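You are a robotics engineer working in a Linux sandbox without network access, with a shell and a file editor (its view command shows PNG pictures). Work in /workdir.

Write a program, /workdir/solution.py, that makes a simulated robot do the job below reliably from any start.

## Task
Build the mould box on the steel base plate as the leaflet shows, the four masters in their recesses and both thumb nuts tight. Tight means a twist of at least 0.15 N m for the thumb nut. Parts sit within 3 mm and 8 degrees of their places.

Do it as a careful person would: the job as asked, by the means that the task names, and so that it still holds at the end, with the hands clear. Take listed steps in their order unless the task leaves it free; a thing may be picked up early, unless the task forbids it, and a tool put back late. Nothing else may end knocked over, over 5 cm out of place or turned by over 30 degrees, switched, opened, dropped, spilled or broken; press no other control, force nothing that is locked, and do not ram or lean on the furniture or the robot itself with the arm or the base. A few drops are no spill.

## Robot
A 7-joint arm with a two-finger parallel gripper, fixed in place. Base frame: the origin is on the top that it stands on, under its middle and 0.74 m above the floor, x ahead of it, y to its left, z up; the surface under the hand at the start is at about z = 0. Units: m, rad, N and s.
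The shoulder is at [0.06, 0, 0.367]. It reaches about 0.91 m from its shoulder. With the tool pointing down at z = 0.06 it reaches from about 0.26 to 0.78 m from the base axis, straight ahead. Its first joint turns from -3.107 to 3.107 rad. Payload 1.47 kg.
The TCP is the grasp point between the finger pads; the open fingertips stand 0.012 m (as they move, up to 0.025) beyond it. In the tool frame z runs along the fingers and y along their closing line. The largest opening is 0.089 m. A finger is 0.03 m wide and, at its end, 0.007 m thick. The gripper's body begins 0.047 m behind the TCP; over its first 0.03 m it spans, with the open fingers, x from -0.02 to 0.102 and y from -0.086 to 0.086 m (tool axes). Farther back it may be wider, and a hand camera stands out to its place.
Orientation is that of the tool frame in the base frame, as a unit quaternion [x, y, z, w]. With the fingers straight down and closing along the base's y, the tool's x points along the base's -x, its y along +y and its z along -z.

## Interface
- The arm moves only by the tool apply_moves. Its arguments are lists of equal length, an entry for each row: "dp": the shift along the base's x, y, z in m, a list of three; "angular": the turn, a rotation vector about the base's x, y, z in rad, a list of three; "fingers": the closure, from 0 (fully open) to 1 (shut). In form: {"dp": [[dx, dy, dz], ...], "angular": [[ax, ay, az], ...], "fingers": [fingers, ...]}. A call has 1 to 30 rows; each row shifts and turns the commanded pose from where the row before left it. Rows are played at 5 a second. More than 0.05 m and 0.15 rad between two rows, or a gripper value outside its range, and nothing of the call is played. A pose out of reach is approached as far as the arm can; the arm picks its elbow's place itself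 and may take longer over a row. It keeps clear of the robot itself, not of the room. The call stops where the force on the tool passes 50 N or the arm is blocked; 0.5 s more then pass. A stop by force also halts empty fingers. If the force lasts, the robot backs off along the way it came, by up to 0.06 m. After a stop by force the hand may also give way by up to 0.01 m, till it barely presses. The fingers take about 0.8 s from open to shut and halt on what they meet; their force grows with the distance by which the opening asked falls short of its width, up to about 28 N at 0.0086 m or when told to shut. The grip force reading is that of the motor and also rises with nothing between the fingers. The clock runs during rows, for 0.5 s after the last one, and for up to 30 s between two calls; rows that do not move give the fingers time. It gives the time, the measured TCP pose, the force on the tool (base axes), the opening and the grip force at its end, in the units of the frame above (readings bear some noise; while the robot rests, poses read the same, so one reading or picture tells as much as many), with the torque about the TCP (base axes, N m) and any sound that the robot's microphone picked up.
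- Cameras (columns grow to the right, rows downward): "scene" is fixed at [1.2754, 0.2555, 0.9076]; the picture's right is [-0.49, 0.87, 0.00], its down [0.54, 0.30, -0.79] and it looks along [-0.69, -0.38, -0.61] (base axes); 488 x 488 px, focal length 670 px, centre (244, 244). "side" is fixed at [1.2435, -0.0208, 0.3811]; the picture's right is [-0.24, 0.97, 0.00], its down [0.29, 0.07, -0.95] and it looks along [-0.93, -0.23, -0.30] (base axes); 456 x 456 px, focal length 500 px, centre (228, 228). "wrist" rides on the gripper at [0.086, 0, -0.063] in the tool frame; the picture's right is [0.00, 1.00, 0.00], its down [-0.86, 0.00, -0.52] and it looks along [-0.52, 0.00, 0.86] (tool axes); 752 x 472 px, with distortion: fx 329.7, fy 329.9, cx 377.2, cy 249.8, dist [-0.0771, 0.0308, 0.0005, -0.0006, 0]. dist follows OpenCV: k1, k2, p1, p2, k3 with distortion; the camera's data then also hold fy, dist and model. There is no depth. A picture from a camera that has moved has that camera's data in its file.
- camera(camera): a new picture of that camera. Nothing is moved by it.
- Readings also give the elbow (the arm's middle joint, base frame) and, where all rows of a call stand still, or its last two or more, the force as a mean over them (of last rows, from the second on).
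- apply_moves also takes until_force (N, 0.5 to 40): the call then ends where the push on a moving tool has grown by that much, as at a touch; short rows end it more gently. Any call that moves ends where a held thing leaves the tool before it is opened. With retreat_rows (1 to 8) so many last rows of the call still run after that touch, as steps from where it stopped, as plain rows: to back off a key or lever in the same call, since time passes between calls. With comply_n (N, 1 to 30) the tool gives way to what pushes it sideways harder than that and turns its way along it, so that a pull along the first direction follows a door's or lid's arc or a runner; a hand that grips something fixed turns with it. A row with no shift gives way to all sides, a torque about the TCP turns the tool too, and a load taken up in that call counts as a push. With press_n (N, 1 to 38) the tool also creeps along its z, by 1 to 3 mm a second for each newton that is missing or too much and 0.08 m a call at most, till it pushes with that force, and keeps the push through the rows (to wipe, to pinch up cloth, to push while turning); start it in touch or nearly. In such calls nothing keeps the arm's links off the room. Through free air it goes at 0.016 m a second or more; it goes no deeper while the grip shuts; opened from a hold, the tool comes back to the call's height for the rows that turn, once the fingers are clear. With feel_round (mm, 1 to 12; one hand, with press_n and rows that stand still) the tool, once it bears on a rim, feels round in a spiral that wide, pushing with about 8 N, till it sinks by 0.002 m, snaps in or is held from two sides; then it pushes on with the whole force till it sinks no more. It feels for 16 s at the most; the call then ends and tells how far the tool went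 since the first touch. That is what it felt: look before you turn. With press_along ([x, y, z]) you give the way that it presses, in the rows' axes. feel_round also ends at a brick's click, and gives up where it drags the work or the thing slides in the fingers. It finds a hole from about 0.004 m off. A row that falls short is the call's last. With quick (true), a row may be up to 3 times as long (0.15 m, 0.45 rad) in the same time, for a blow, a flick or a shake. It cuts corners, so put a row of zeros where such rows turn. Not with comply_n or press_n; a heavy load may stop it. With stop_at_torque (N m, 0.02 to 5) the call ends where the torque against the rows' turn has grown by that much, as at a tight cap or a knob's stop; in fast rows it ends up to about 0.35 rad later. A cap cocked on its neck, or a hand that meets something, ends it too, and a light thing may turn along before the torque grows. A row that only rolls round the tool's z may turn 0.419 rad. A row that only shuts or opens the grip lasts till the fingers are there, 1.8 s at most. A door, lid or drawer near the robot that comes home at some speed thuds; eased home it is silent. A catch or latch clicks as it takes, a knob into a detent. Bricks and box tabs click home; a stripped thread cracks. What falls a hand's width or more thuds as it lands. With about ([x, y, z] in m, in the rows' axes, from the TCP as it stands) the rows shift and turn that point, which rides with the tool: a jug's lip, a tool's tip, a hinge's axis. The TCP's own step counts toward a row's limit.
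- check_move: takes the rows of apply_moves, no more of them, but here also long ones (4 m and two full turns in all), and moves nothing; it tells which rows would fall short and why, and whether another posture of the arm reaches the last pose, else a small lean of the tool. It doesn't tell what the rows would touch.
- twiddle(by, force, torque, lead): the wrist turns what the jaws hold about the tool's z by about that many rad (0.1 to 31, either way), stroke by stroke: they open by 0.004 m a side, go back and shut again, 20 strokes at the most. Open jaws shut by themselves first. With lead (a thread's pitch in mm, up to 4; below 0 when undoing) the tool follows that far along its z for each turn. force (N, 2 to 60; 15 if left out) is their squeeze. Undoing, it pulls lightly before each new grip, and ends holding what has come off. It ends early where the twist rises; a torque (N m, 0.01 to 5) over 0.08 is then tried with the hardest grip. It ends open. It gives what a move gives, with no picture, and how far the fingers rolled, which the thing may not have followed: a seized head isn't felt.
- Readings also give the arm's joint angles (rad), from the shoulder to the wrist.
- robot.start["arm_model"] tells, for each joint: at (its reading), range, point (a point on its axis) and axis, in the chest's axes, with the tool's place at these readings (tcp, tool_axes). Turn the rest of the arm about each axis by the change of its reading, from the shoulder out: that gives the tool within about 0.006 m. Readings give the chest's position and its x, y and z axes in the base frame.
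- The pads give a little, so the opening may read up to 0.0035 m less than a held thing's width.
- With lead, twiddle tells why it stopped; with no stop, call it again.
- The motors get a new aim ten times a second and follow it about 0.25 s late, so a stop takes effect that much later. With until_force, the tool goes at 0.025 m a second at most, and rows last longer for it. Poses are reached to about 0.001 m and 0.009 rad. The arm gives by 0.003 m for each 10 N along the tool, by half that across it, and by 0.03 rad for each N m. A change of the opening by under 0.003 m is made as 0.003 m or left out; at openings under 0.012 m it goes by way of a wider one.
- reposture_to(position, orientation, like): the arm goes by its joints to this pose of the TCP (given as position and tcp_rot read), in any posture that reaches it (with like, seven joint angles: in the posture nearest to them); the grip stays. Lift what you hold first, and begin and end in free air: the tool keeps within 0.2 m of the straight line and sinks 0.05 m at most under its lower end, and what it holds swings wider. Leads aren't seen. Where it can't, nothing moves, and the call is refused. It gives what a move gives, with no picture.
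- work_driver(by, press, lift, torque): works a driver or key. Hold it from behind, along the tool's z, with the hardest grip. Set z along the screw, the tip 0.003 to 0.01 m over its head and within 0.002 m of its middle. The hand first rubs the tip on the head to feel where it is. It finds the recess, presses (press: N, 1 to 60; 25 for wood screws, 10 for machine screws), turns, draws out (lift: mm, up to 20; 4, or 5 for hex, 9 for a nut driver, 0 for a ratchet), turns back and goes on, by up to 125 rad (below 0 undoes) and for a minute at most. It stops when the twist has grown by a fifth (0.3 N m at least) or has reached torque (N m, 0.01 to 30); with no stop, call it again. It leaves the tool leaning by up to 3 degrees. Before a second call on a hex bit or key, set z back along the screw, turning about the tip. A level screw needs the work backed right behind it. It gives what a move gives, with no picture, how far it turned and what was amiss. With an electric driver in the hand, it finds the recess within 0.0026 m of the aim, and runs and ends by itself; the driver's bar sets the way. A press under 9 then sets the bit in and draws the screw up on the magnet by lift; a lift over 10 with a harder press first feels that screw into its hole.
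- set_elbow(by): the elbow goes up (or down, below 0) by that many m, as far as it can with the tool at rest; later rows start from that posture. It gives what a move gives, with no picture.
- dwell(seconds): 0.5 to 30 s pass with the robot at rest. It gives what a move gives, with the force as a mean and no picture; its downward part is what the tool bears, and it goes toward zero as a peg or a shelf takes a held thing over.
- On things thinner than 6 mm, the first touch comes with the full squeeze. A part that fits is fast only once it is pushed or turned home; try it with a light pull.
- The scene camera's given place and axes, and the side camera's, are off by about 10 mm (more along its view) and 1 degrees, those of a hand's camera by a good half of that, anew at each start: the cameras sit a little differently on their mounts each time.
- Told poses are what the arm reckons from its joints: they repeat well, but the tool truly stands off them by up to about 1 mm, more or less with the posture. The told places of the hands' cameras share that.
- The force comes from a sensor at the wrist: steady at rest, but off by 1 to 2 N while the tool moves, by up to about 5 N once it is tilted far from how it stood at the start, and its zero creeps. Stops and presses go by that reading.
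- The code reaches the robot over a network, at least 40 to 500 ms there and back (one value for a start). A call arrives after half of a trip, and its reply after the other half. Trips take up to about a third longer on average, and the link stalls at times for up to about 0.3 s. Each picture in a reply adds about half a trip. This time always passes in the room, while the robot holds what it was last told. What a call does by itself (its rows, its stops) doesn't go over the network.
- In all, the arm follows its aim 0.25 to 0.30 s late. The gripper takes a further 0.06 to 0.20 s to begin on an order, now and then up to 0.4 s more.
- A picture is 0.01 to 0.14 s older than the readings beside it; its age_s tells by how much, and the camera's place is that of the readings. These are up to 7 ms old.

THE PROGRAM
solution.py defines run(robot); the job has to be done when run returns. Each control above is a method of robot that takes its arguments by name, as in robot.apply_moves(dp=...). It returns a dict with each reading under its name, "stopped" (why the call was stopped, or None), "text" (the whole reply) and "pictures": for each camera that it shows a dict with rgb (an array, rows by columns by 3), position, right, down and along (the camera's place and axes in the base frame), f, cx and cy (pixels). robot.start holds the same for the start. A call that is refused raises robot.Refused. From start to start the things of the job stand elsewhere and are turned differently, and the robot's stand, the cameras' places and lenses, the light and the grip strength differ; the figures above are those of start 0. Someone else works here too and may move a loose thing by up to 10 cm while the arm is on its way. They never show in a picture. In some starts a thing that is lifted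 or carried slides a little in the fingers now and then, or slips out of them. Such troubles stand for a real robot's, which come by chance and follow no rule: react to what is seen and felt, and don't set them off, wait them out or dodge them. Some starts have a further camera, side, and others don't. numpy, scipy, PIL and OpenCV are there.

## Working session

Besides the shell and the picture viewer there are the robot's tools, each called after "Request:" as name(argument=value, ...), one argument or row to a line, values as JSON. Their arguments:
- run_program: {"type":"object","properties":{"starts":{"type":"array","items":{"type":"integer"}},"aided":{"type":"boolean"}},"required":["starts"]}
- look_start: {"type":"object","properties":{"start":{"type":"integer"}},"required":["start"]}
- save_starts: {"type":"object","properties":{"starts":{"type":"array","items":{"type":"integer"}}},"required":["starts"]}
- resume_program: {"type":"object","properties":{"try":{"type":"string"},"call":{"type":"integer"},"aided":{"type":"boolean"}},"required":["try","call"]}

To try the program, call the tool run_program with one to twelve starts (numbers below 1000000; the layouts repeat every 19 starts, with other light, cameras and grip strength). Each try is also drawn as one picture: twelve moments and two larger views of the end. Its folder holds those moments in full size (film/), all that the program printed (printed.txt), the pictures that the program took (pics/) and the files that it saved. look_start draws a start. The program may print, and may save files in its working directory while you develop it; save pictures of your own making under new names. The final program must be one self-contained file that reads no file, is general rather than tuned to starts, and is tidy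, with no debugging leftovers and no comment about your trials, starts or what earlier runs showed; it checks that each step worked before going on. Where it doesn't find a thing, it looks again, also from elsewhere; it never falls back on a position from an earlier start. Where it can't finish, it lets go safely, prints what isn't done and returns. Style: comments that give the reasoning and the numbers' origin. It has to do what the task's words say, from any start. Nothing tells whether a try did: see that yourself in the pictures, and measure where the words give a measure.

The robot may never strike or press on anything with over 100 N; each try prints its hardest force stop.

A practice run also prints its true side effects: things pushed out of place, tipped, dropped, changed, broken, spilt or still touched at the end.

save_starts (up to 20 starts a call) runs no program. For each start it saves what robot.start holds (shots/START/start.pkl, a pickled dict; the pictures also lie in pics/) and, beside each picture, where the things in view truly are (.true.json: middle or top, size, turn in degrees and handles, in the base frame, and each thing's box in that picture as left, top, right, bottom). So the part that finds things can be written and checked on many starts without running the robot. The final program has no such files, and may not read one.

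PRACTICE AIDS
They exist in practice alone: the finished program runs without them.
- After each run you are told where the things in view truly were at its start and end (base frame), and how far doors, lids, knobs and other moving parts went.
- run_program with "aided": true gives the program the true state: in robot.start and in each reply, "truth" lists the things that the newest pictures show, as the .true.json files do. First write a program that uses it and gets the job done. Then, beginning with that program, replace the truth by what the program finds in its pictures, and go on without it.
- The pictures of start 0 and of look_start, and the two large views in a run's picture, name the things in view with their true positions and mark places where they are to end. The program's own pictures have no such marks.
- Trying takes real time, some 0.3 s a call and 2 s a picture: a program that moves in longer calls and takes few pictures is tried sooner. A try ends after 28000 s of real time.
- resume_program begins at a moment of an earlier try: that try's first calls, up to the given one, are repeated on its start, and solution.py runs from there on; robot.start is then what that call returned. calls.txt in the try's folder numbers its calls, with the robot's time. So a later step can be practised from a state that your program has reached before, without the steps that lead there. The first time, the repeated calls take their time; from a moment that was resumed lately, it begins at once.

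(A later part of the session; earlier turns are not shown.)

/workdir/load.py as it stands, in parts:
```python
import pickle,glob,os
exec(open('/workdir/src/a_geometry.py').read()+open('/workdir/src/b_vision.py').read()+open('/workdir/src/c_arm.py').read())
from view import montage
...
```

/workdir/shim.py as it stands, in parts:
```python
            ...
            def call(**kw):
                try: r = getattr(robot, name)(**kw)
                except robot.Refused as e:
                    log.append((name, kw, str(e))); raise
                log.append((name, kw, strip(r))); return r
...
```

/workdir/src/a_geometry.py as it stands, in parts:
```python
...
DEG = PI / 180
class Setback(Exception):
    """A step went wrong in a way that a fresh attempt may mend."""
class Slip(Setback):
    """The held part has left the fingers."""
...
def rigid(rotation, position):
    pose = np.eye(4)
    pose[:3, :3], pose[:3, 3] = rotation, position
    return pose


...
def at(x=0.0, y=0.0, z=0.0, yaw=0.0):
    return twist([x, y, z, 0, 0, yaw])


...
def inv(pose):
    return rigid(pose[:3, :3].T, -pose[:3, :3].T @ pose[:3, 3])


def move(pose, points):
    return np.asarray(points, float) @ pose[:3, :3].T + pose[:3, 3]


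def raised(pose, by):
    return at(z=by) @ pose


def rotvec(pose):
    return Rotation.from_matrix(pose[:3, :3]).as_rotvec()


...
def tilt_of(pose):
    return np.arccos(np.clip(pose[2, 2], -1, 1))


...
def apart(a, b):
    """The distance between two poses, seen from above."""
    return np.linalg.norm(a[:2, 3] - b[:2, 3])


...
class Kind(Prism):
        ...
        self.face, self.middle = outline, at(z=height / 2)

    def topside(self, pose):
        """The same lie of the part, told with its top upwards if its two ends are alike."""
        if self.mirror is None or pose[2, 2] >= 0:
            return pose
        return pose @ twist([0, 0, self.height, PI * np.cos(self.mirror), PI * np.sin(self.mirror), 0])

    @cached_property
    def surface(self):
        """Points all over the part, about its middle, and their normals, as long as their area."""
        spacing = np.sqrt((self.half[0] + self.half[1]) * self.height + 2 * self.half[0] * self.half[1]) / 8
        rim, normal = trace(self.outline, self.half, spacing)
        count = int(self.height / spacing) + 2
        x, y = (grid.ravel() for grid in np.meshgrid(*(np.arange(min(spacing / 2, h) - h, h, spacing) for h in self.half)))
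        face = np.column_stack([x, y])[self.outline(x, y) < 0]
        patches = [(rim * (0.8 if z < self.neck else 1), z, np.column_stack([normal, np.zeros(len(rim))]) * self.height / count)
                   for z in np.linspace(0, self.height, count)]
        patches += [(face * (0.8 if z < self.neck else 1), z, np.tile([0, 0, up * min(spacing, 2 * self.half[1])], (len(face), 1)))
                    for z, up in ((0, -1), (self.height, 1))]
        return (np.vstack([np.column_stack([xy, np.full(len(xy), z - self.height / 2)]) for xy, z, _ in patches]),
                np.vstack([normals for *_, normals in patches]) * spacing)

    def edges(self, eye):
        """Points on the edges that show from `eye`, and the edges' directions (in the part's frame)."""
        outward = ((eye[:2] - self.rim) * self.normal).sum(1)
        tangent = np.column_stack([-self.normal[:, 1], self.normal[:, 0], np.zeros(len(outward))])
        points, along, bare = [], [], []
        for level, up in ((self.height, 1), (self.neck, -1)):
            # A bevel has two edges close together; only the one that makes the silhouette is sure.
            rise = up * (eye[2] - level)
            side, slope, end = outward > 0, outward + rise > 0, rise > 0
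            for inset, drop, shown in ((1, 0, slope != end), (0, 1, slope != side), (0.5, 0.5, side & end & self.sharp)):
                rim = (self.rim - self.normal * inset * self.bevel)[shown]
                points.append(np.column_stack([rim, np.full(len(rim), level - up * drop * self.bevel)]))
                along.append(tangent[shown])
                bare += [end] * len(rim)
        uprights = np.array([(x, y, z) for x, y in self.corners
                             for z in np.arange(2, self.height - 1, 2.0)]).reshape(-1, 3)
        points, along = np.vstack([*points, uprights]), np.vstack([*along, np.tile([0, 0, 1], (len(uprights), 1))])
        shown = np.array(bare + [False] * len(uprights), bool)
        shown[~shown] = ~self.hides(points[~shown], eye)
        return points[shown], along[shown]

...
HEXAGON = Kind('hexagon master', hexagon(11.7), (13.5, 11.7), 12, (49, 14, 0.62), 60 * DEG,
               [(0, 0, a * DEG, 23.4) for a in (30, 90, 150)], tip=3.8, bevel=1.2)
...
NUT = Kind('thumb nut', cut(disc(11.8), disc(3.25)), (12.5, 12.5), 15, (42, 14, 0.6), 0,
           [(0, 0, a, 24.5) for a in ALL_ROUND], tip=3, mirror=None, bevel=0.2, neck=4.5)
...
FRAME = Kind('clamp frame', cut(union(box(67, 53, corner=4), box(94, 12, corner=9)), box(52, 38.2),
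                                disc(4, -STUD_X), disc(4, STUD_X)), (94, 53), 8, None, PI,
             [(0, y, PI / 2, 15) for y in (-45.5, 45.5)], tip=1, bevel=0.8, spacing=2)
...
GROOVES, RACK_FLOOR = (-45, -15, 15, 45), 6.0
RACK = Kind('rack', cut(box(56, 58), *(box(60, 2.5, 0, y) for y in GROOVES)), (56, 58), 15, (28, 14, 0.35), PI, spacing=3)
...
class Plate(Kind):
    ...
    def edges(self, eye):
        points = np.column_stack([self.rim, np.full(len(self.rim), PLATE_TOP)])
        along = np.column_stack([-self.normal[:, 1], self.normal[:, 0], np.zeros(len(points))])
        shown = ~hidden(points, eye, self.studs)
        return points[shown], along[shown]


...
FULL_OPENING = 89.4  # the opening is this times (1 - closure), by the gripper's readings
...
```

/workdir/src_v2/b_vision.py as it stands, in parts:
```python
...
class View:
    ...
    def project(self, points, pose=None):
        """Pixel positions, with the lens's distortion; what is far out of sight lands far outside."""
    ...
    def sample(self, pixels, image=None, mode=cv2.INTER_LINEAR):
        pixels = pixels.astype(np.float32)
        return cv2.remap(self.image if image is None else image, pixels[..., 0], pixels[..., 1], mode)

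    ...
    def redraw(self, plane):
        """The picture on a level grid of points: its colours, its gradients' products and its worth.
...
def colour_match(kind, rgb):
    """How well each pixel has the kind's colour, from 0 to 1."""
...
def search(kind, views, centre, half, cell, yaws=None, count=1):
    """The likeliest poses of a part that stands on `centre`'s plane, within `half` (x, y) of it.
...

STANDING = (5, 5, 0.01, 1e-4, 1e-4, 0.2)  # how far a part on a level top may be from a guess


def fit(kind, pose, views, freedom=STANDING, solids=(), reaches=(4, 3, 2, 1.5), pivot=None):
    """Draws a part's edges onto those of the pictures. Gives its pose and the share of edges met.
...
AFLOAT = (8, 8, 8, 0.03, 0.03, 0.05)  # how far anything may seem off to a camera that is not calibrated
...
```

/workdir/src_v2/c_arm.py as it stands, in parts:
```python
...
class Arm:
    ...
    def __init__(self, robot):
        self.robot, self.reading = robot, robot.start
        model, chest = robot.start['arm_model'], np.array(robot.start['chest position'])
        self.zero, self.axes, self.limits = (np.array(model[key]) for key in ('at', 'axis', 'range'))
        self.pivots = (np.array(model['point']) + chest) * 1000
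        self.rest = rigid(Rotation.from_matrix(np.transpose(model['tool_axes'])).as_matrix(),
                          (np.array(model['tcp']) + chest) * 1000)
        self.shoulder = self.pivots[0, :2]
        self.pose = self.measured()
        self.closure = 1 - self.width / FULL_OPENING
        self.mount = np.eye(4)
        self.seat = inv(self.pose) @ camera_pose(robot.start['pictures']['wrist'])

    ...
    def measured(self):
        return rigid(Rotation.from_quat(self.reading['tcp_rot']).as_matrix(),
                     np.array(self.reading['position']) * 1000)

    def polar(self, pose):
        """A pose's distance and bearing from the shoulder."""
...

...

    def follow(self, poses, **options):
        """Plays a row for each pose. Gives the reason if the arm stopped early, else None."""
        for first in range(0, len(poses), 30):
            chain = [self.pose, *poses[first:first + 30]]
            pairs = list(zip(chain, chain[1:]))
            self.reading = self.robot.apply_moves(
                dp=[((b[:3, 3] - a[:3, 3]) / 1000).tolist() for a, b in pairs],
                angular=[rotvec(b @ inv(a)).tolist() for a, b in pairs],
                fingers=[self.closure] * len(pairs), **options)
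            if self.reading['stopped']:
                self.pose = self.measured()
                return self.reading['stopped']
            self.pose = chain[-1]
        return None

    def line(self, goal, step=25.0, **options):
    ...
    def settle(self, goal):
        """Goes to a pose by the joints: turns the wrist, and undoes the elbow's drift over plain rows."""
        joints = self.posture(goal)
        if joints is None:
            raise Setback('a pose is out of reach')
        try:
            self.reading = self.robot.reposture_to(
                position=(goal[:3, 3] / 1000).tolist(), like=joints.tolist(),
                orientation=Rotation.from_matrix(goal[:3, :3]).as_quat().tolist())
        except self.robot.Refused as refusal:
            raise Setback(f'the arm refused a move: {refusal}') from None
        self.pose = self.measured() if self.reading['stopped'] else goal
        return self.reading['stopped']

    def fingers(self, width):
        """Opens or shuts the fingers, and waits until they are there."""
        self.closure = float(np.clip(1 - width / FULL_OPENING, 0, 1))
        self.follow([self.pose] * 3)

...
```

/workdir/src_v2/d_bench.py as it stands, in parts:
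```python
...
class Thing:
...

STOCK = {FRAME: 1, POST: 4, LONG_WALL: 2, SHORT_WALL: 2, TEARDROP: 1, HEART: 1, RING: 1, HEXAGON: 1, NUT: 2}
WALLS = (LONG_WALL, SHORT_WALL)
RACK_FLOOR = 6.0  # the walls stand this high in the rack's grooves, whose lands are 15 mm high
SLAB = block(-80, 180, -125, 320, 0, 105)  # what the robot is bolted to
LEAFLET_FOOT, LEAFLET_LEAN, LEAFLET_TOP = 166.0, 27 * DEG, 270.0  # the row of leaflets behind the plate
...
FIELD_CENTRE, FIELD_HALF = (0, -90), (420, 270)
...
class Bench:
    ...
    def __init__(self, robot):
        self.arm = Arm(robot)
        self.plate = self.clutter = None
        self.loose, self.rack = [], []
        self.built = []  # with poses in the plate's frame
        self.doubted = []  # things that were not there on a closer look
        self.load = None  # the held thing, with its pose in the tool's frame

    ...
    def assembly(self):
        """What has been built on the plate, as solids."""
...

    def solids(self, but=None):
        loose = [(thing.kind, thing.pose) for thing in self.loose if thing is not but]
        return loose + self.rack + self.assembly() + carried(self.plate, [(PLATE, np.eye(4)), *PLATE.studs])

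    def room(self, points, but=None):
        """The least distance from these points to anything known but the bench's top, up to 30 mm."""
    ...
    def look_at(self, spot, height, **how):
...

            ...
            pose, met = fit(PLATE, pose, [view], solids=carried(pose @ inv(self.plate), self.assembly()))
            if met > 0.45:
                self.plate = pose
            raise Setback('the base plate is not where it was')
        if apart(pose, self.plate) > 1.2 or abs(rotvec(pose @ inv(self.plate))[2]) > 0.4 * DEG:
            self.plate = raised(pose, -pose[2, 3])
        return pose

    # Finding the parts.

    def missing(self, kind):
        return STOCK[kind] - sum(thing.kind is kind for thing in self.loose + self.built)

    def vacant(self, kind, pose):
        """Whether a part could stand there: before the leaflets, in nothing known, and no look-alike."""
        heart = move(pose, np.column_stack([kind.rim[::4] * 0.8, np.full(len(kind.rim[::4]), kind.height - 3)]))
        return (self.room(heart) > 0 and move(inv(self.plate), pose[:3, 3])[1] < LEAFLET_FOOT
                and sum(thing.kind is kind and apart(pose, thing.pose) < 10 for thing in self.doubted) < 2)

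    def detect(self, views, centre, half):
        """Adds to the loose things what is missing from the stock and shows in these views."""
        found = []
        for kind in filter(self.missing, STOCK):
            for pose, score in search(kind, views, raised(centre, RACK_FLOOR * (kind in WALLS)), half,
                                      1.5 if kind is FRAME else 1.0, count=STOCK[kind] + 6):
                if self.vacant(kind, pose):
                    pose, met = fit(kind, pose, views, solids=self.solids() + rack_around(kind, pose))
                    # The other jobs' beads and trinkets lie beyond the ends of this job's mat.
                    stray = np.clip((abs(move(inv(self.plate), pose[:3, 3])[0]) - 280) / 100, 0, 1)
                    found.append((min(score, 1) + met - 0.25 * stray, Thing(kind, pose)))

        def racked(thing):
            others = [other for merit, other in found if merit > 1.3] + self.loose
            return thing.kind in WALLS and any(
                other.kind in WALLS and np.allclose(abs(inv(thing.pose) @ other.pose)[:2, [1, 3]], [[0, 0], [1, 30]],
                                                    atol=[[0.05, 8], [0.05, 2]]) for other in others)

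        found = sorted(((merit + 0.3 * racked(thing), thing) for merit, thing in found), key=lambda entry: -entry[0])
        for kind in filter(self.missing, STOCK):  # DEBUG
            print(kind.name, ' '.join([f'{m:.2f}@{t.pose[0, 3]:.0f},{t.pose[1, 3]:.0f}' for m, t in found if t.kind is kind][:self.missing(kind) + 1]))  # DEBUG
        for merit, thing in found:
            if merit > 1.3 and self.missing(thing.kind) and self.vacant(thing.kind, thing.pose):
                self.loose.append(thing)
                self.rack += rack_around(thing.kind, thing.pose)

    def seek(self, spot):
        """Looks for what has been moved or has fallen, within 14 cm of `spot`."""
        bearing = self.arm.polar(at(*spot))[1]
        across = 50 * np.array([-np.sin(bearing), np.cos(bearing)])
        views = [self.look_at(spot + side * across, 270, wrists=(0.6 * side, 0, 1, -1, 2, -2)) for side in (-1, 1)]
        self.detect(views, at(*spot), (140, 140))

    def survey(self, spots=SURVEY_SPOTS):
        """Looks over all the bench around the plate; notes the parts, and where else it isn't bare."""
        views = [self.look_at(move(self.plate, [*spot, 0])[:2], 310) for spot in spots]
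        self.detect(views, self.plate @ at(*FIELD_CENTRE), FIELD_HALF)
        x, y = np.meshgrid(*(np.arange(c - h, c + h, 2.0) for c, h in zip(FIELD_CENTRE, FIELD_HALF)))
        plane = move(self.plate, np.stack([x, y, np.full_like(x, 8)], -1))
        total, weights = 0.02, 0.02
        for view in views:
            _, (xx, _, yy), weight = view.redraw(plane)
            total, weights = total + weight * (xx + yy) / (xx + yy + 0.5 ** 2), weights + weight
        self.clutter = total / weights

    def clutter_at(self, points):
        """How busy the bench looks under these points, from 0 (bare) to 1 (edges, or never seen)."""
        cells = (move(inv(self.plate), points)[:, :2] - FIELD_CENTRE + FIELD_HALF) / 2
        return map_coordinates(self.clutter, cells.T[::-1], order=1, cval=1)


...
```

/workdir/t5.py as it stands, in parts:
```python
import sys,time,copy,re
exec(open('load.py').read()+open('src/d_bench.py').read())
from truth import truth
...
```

```bash
cd /workdir && python3 - <<'E'
s=open('src/a_geometry.py').read()
a=s.index('    @cached_property\n    def surface'); b=s.index('    def edges(self, eye):\n        """Points on the edges')
s=s[:a]+'''    @cached_property
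    def surface(self):
        """Points strewn over the part, about its middle, and their normals, as long as their share of its area."""
        def distance(points):
            return self.distance(points) + 2.5 * (points[:, 2] < self.neck) * (self.neck > 0)

        (x, y), top = self.half, self.height
        grid = np.mgrid[-x - 1:x + 1.1, -y - 1:y + 1.1, -1:top + 1.1].reshape(3, -1).T + 0.2
        shell = grid[abs(distance(grid)) < 0.5]
        points = np.random.default_rng(0).permutation(shell)[:300]
        normals = np.column_stack([self.distance(points + d) - self.distance(points - d) for d in 0.5 * np.eye(3)])
        return points - [0, 0, top / 2], normals * len(shell) / len(points)

'''+s[b:]
open('src/a_geometry.py','w').write(s)

s=open('src/b_vision.py').read()
s=s.replace('''STANDING = (5, 5''','''def colour_map(kind, view, others):
    """Speaks for (+1) and against (-1) the kind in each pixel; 0 on the fingers and on known look-alikes."""
    votes = (2 * colour_match(kind, view.image) - 1) * view.free
    for other, pose in others:
        outline = view.project(move(pose @ other.middle, other.surface[0]))
        cv2.fillConvexPoly(votes, cv2.convexHull(outline.astype(np.int32)), 0)
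    return cv2.GaussianBlur(votes, (0, 0), 1.5)


def colour_blobs(views, maps, centre, half, count):
    """The points, up to 6 cm high, where all views show a patch of the colour amid other colours."""
    x, y = np.meshgrid(*(np.arange(-h, h, 2.0) for h in half))
    planes = [move(centre, np.stack([x, y, np.full_like(x, z)], -1)) for z in range(4, 60, 6)]
    votes = [sum(view.sample(view.project(plane), votes) for view, votes in zip(views, maps)) for plane in planes]
    strength = np.array([cv2.GaussianBlur(v, (0, 0), 2.5) - cv2.GaussianBlur(v, (0, 0), 15) for v in votes])
    blobs = []
    for _ in range(count):
        blobs.append(np.array(planes)[np.unravel_index(strength.argmax(), strength.shape)])
        strength[:, np.linalg.norm((planes[0] - blobs[-1])[..., :2], axis=2) < 35] = -np.inf
    return blobs


def tumble(kind, views, maps, spot):
    """How a part near `spot` may lie, any way round: poses, and how well its colour fills their silhouettes.

    A population of poses is bred for silhouettes that cover the most of the colour and the least else.
    """
    points, normals = kind.surface
    rng, size = np.random.default_rng(0), np.linalg.norm([*kind.half, kind.height / 2])
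    turns, places = Rotation.random(1500, rng), spot + rng.normal(0, size / 3, (1500, 3)) * [1, 1, 0.3]
    for spread in np.geomspace(0.4, 0.03, 14):
        matrices = turns.as_matrix().transpose(0, 2, 1)
        places[:, 2] = np.maximum(places[:, 2], -(points @ matrices)[..., 2].min(1))
        cloud, outward = points @ matrices + places[:, None], normals @ matrices
        covered, whole = 0, 0
        for view, votes in zip(views, maps):
            sight = view.pose[:3, 3] - spot
            shown = np.maximum(outward @ (sight / np.linalg.norm(sight)), 0)
            covered, whole = covered + (shown * view.sample(view.project(cloud), votes)).sum(1), whole + shown.sum(1)
        best = np.argsort(-covered)[:40]
        found = [(rigid(matrices[k].T, places[k]) @ inv(kind.middle), covered[k] / whole[k]) for k in best[:3]]
        parents, change = np.tile(best, 12), rng.normal(0, spread, (2, 480, 3))
        change[:, :40] = 0
        turns, places = Rotation.from_rotvec(change[0]) * turns[parents], places[parents] + change[1] * size / 2
    return found


STANDING = (5, 5''')
s=s.replace('''


AFLOAT''','''

AFLOAT''')
open('src/b_vision.py','w').write(s)

s=open('src/c_arm.py').read()
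s=s.replace('''        self.mount = np.eye(4)
''','''        self.mount, self.holding = np.eye(4), False
''')
s=s.replace('''    def follow(self, poses, **options):
        """Plays a row for each pose. Gives the reason if the arm stopped early, else None."""
        for first in range(0, len(poses), 30):
            chain = [self.pose, *poses[first:first + 30]]
            pairs = list(zip(chain, chain[1:]))
            self.reading = self.robot.apply_moves(
                dp=[((b[:3, 3] - a[:3, 3]) / 1000).tolist() for a, b in pairs],
                angular=[rotvec(b @ inv(a)).tolist() for a, b in pairs],
                fingers=[self.closure] * len(pairs), **options)
            if self.reading['stopped']:
                self.pose = self.measured()
                return self.reading['stopped']
            self.pose = chain[-1]
        return None
''','''    def call(self, control, goal=None, **arguments):
        """Works a control that should end at `goal`. Gives the reason if it stopped early, else None."""
        try:
            self.reading = getattr(self.robot, control)(**arguments)
        except self.robot.Refused as refusal:
            raise Setback(f'the arm refused a move ({refusal})') from None
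        self.pose = self.measured() if self.reading['stopped'] or goal is None else goal
        if self.holding and self.width < 2:  # half of the thinnest part
            self.holding = False
            raise Slip('the part slipped out of the fingers')
        return self.reading['stopped']

    def follow(self, poses, **options):
        """Plays a row for each pose."""
        for first in range(0, len(poses), 30):
            chain = [self.pose, *poses[first:first + 30]]
            pairs = list(zip(chain, chain[1:]))
            stop = self.call('apply_moves', chain[-1], fingers=[self.closure] * len(pairs),
                             dp=[((b[:3, 3] - a[:3, 3]) / 1000).tolist() for a, b in pairs],
                             angular=[rotvec(b @ inv(a)).tolist() for a, b in pairs], **options)
            if stop:
                return stop
        return None
''')
a=s.index("        try:\n            self.reading = self.robot.reposture_to("); b=s.index("    def fingers(self")
s=s[:a]+'''        return self.call('reposture_to', goal, position=(goal[:3, 3] / 1000).tolist(), like=joints.tolist(),
                         orientation=Rotation.from_matrix(goal[:3, :3]).as_quat().tolist())

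'''+s[b:]
s=s.replace('''        self.closure = float(np.clip(1 - width / FULL_OPENING, 0, 1))
''','''        self.closure, self.holding = float(np.clip(1 - width / FULL_OPENING, 0, 1)), False
''')
open('src/c_arm.py','w').write(s)

s=open('src/d_bench.py').read()
s=s.replace('''STOCK = {FRAME: 1,''','''STOCK = {RACK: 1, FRAME: 1,''')
s=s.replace('''RACK_FLOOR = 6.0  # the walls stand this high in the rack's grooves, whose lands are 15 mm high
''','')
s=s.replace('''        self.loose, self.rack = [], []
        self.built = []  # with poses in the plate's frame
''','''        self.loose = []
        self.built = []  # with their places in the plate's frame
''')
s=s.replace('''return loose + self.rack + self.assembly()''','''return loose + self.assembly()''')
a=s.index("    # Finding the parts.")
s=s[:a]+'''    # Finding the parts.

    def things(self, *kinds):
        return [thing for thing in self.loose if thing.kind in kinds]

    def missing(self, kind):
        return STOCK[kind] - sum(thing.kind is kind for thing in [*self.loose, *self.built, self.load] if thing)

    def vacant(self, kind, pose):
        """Whether a part could be there: before the leaflets, in nothing known, and no look-alike."""
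        core = move(pose @ kind.middle, kind.surface[0][::3] * (1 if kind is FRAME else 0.7))
        return (np.mean([self.room(core[k::10]) > -1 for k in range(10)]) > 0.5
                and move(inv(self.plate), pose[:3, 3])[1] < LEAFLET_FOOT
                and sum(thing.kind is kind and apart(pose, thing.pose) < 10 for thing in self.doubted) < 2)

    def standing(self, kind, views, centre, half):
        """Candidates (merit, pose) for a part that stands as it was laid out; walls do so in the rack."""
        if kind in WALLS:
            guesses = [search(kind, views, rack.pose @ at(0, y, RACK_FLOOR), (12, 1), 1.0, [0])[0]
                       for rack in self.things(RACK) for y in GROOVES]
        else:
            guesses = search(kind, views, centre, half, 1.5 if kind in (FRAME, RACK) else 1.0, count=STOCK[kind] + 6)
        for pose, score in guesses:
            if self.vacant(kind, pose):
                pose, met = fit(kind, pose, views, solids=self.solids())
                # The rack's lines are partly behind the walls, which aren't known yet.
                yield min(score, 1) + met + 0.25 * (kind is RACK), pose

    def fallen(self, kind, views, centre, half):
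        """Candidates (merit, pose) for a part that has fallen and may lie any way, on anything."""
        if kind is FRAME:  # it has no colour to go by, but is too wide to come to rest steeply
            guesses = [search(kind, views, raised(centre, z), half, 1.5)[0] for z in range(0, 71, 10)]
        else:
            alike = [(other, pose) for other, pose in self.solids() if other is kind or {other, kind} == {NUT, HEXAGON}]
            maps = [colour_map(kind, view, alike) for view in views]
            guesses = [guess for spot in colour_blobs(views, maps, centre, half, 3) for guess in tumble(kind, views, maps, spot)]
        for pose, score in guesses:
            if score > 0.3:
                pose, met = fit(kind, pose, views, LYING, self.solids(), (6, 4, 3, 2, 1.5), pose @ kind.middle)
                yield min(score, 1) + met, kind.topside(pose)

    def detect(self, views, centre, half, *ways):
        """Adds to the loose things what is missing from the stock and shows in these views."""
        for kinds in ([RACK], list(STOCK)[1:]):
            # The other jobs' beads and trinkets lie beyond the ends of this job's mat.
            found = [(merit - 0.25 * np.clip((abs(move(inv(self.plate), pose[:3, 3])[0]) - 280) / 100, 0, 1), kind, pose)
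                     for kind in filter(self.missing, kinds) for way in (ways[:1] if kind is RACK else ways)
                     for merit, pose in way(kind, views, centre, half)]
            found.sort(key=lambda entry: -entry[0])
            for kind in filter(self.missing, kinds):  # DEBUG
                print(' ', kind.name, ' '.join([f'{m:.2f}@{(p @ k.middle)[0, 3]:.0f},{(p @ k.middle)[1, 3]:.0f},{(p @ k.middle)[2, 3]:.0f}/{tilt_of(p) / DEG:.0f}' for m, k, p in found if k is kind][:self.missing(kind) + 1]))  # DEBUG
            for merit, kind, pose in found:
                if merit > 1.3 and self.missing(kind) and self.vacant(kind, pose):
                    self.loose.append(Thing(kind, pose))

    def look_round(self, spot, height):
        """Three views of a spot from all sides, the fingers each time on the side away from it."""
        bearing = self.arm.polar(at(*spot))[1]
        return [self.look_at(spot - 55 * np.array([np.cos(bearing + wrist), np.sin(bearing + wrist)]), height,
                             wrists=(wrist, wrist / 2, 0, 1, -1)) for wrist in (-1.6, 0, 1.6)]

    def seek(self, spot):
        """Looks anew at all that lies within 14 cm of `spot`, where something has been moved or has fallen."""
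        views = self.look_round(spot, 260)
        for thing in [thing for thing in self.loose if apart(thing.pose, at(*spot)) < 100]:
            if thing.kind in WALLS or fit(thing.kind, thing.pose, views, solids=self.solids(thing))[1] < 0.55 or thing.kind is RACK or tilt_of(thing.pose) > 0:
                self.loose.remove(thing)
        self.detect(views, at(*spot), (140, 140), self.standing, self.fallen)

    def survey(self, spots):
        """Looks over all the bench around the plate; notes the parts, and where else it isn't bare."""
        views = [self.look_at(move(self.plate, [*spot, 0])[:2], 310) for spot in spots]
        for way in (self.standing, self.fallen):
            self.detect(views, self.plate @ at(*FIELD_CENTRE), FIELD_HALF, self.standing, way)
        x, y = np.meshgrid(*(np.arange(c - h, c + h, 2.0) for c, h in zip(FIELD_CENTRE, FIELD_HALF)))
        plane = move(self.plate, np.stack([x, y, np.full_like(x, 8)], -1))
        total, weights = 0.02, 0.02
        for view in views:
            _, (xx, _, yy), weight = view.redraw(plane)
            total, weights = total + weight * (xx + yy) / (xx + yy + 0.5 ** 2), weights + weight
        self.clutter = total / weights

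    def clutter_at(self, points):
        """How busy the bench looks under these points, from 0 (bare) to 1 (edges, or never seen)."""
        cells = (move(inv(self.plate), points)[:, :2] - FIELD_CENTRE + FIELD_HALF) / 2
        return map_coordinates(self.clutter, cells.T[::-1], order=1, cval=1)
'''
open('src/d_bench.py','w').write(s)
s=open('src/b_vision.py').read()
s=s.replace('''# how far a part on a level top may be from a guess
''','''# how far a part on a level top may be from a guess
LYING = (4, 4, 4, 0.15, 0.15, 0.15)  # and one that has fallen
''')
open('src/b_vision.py','w').write(s)
E
```

```text
(no output)
```

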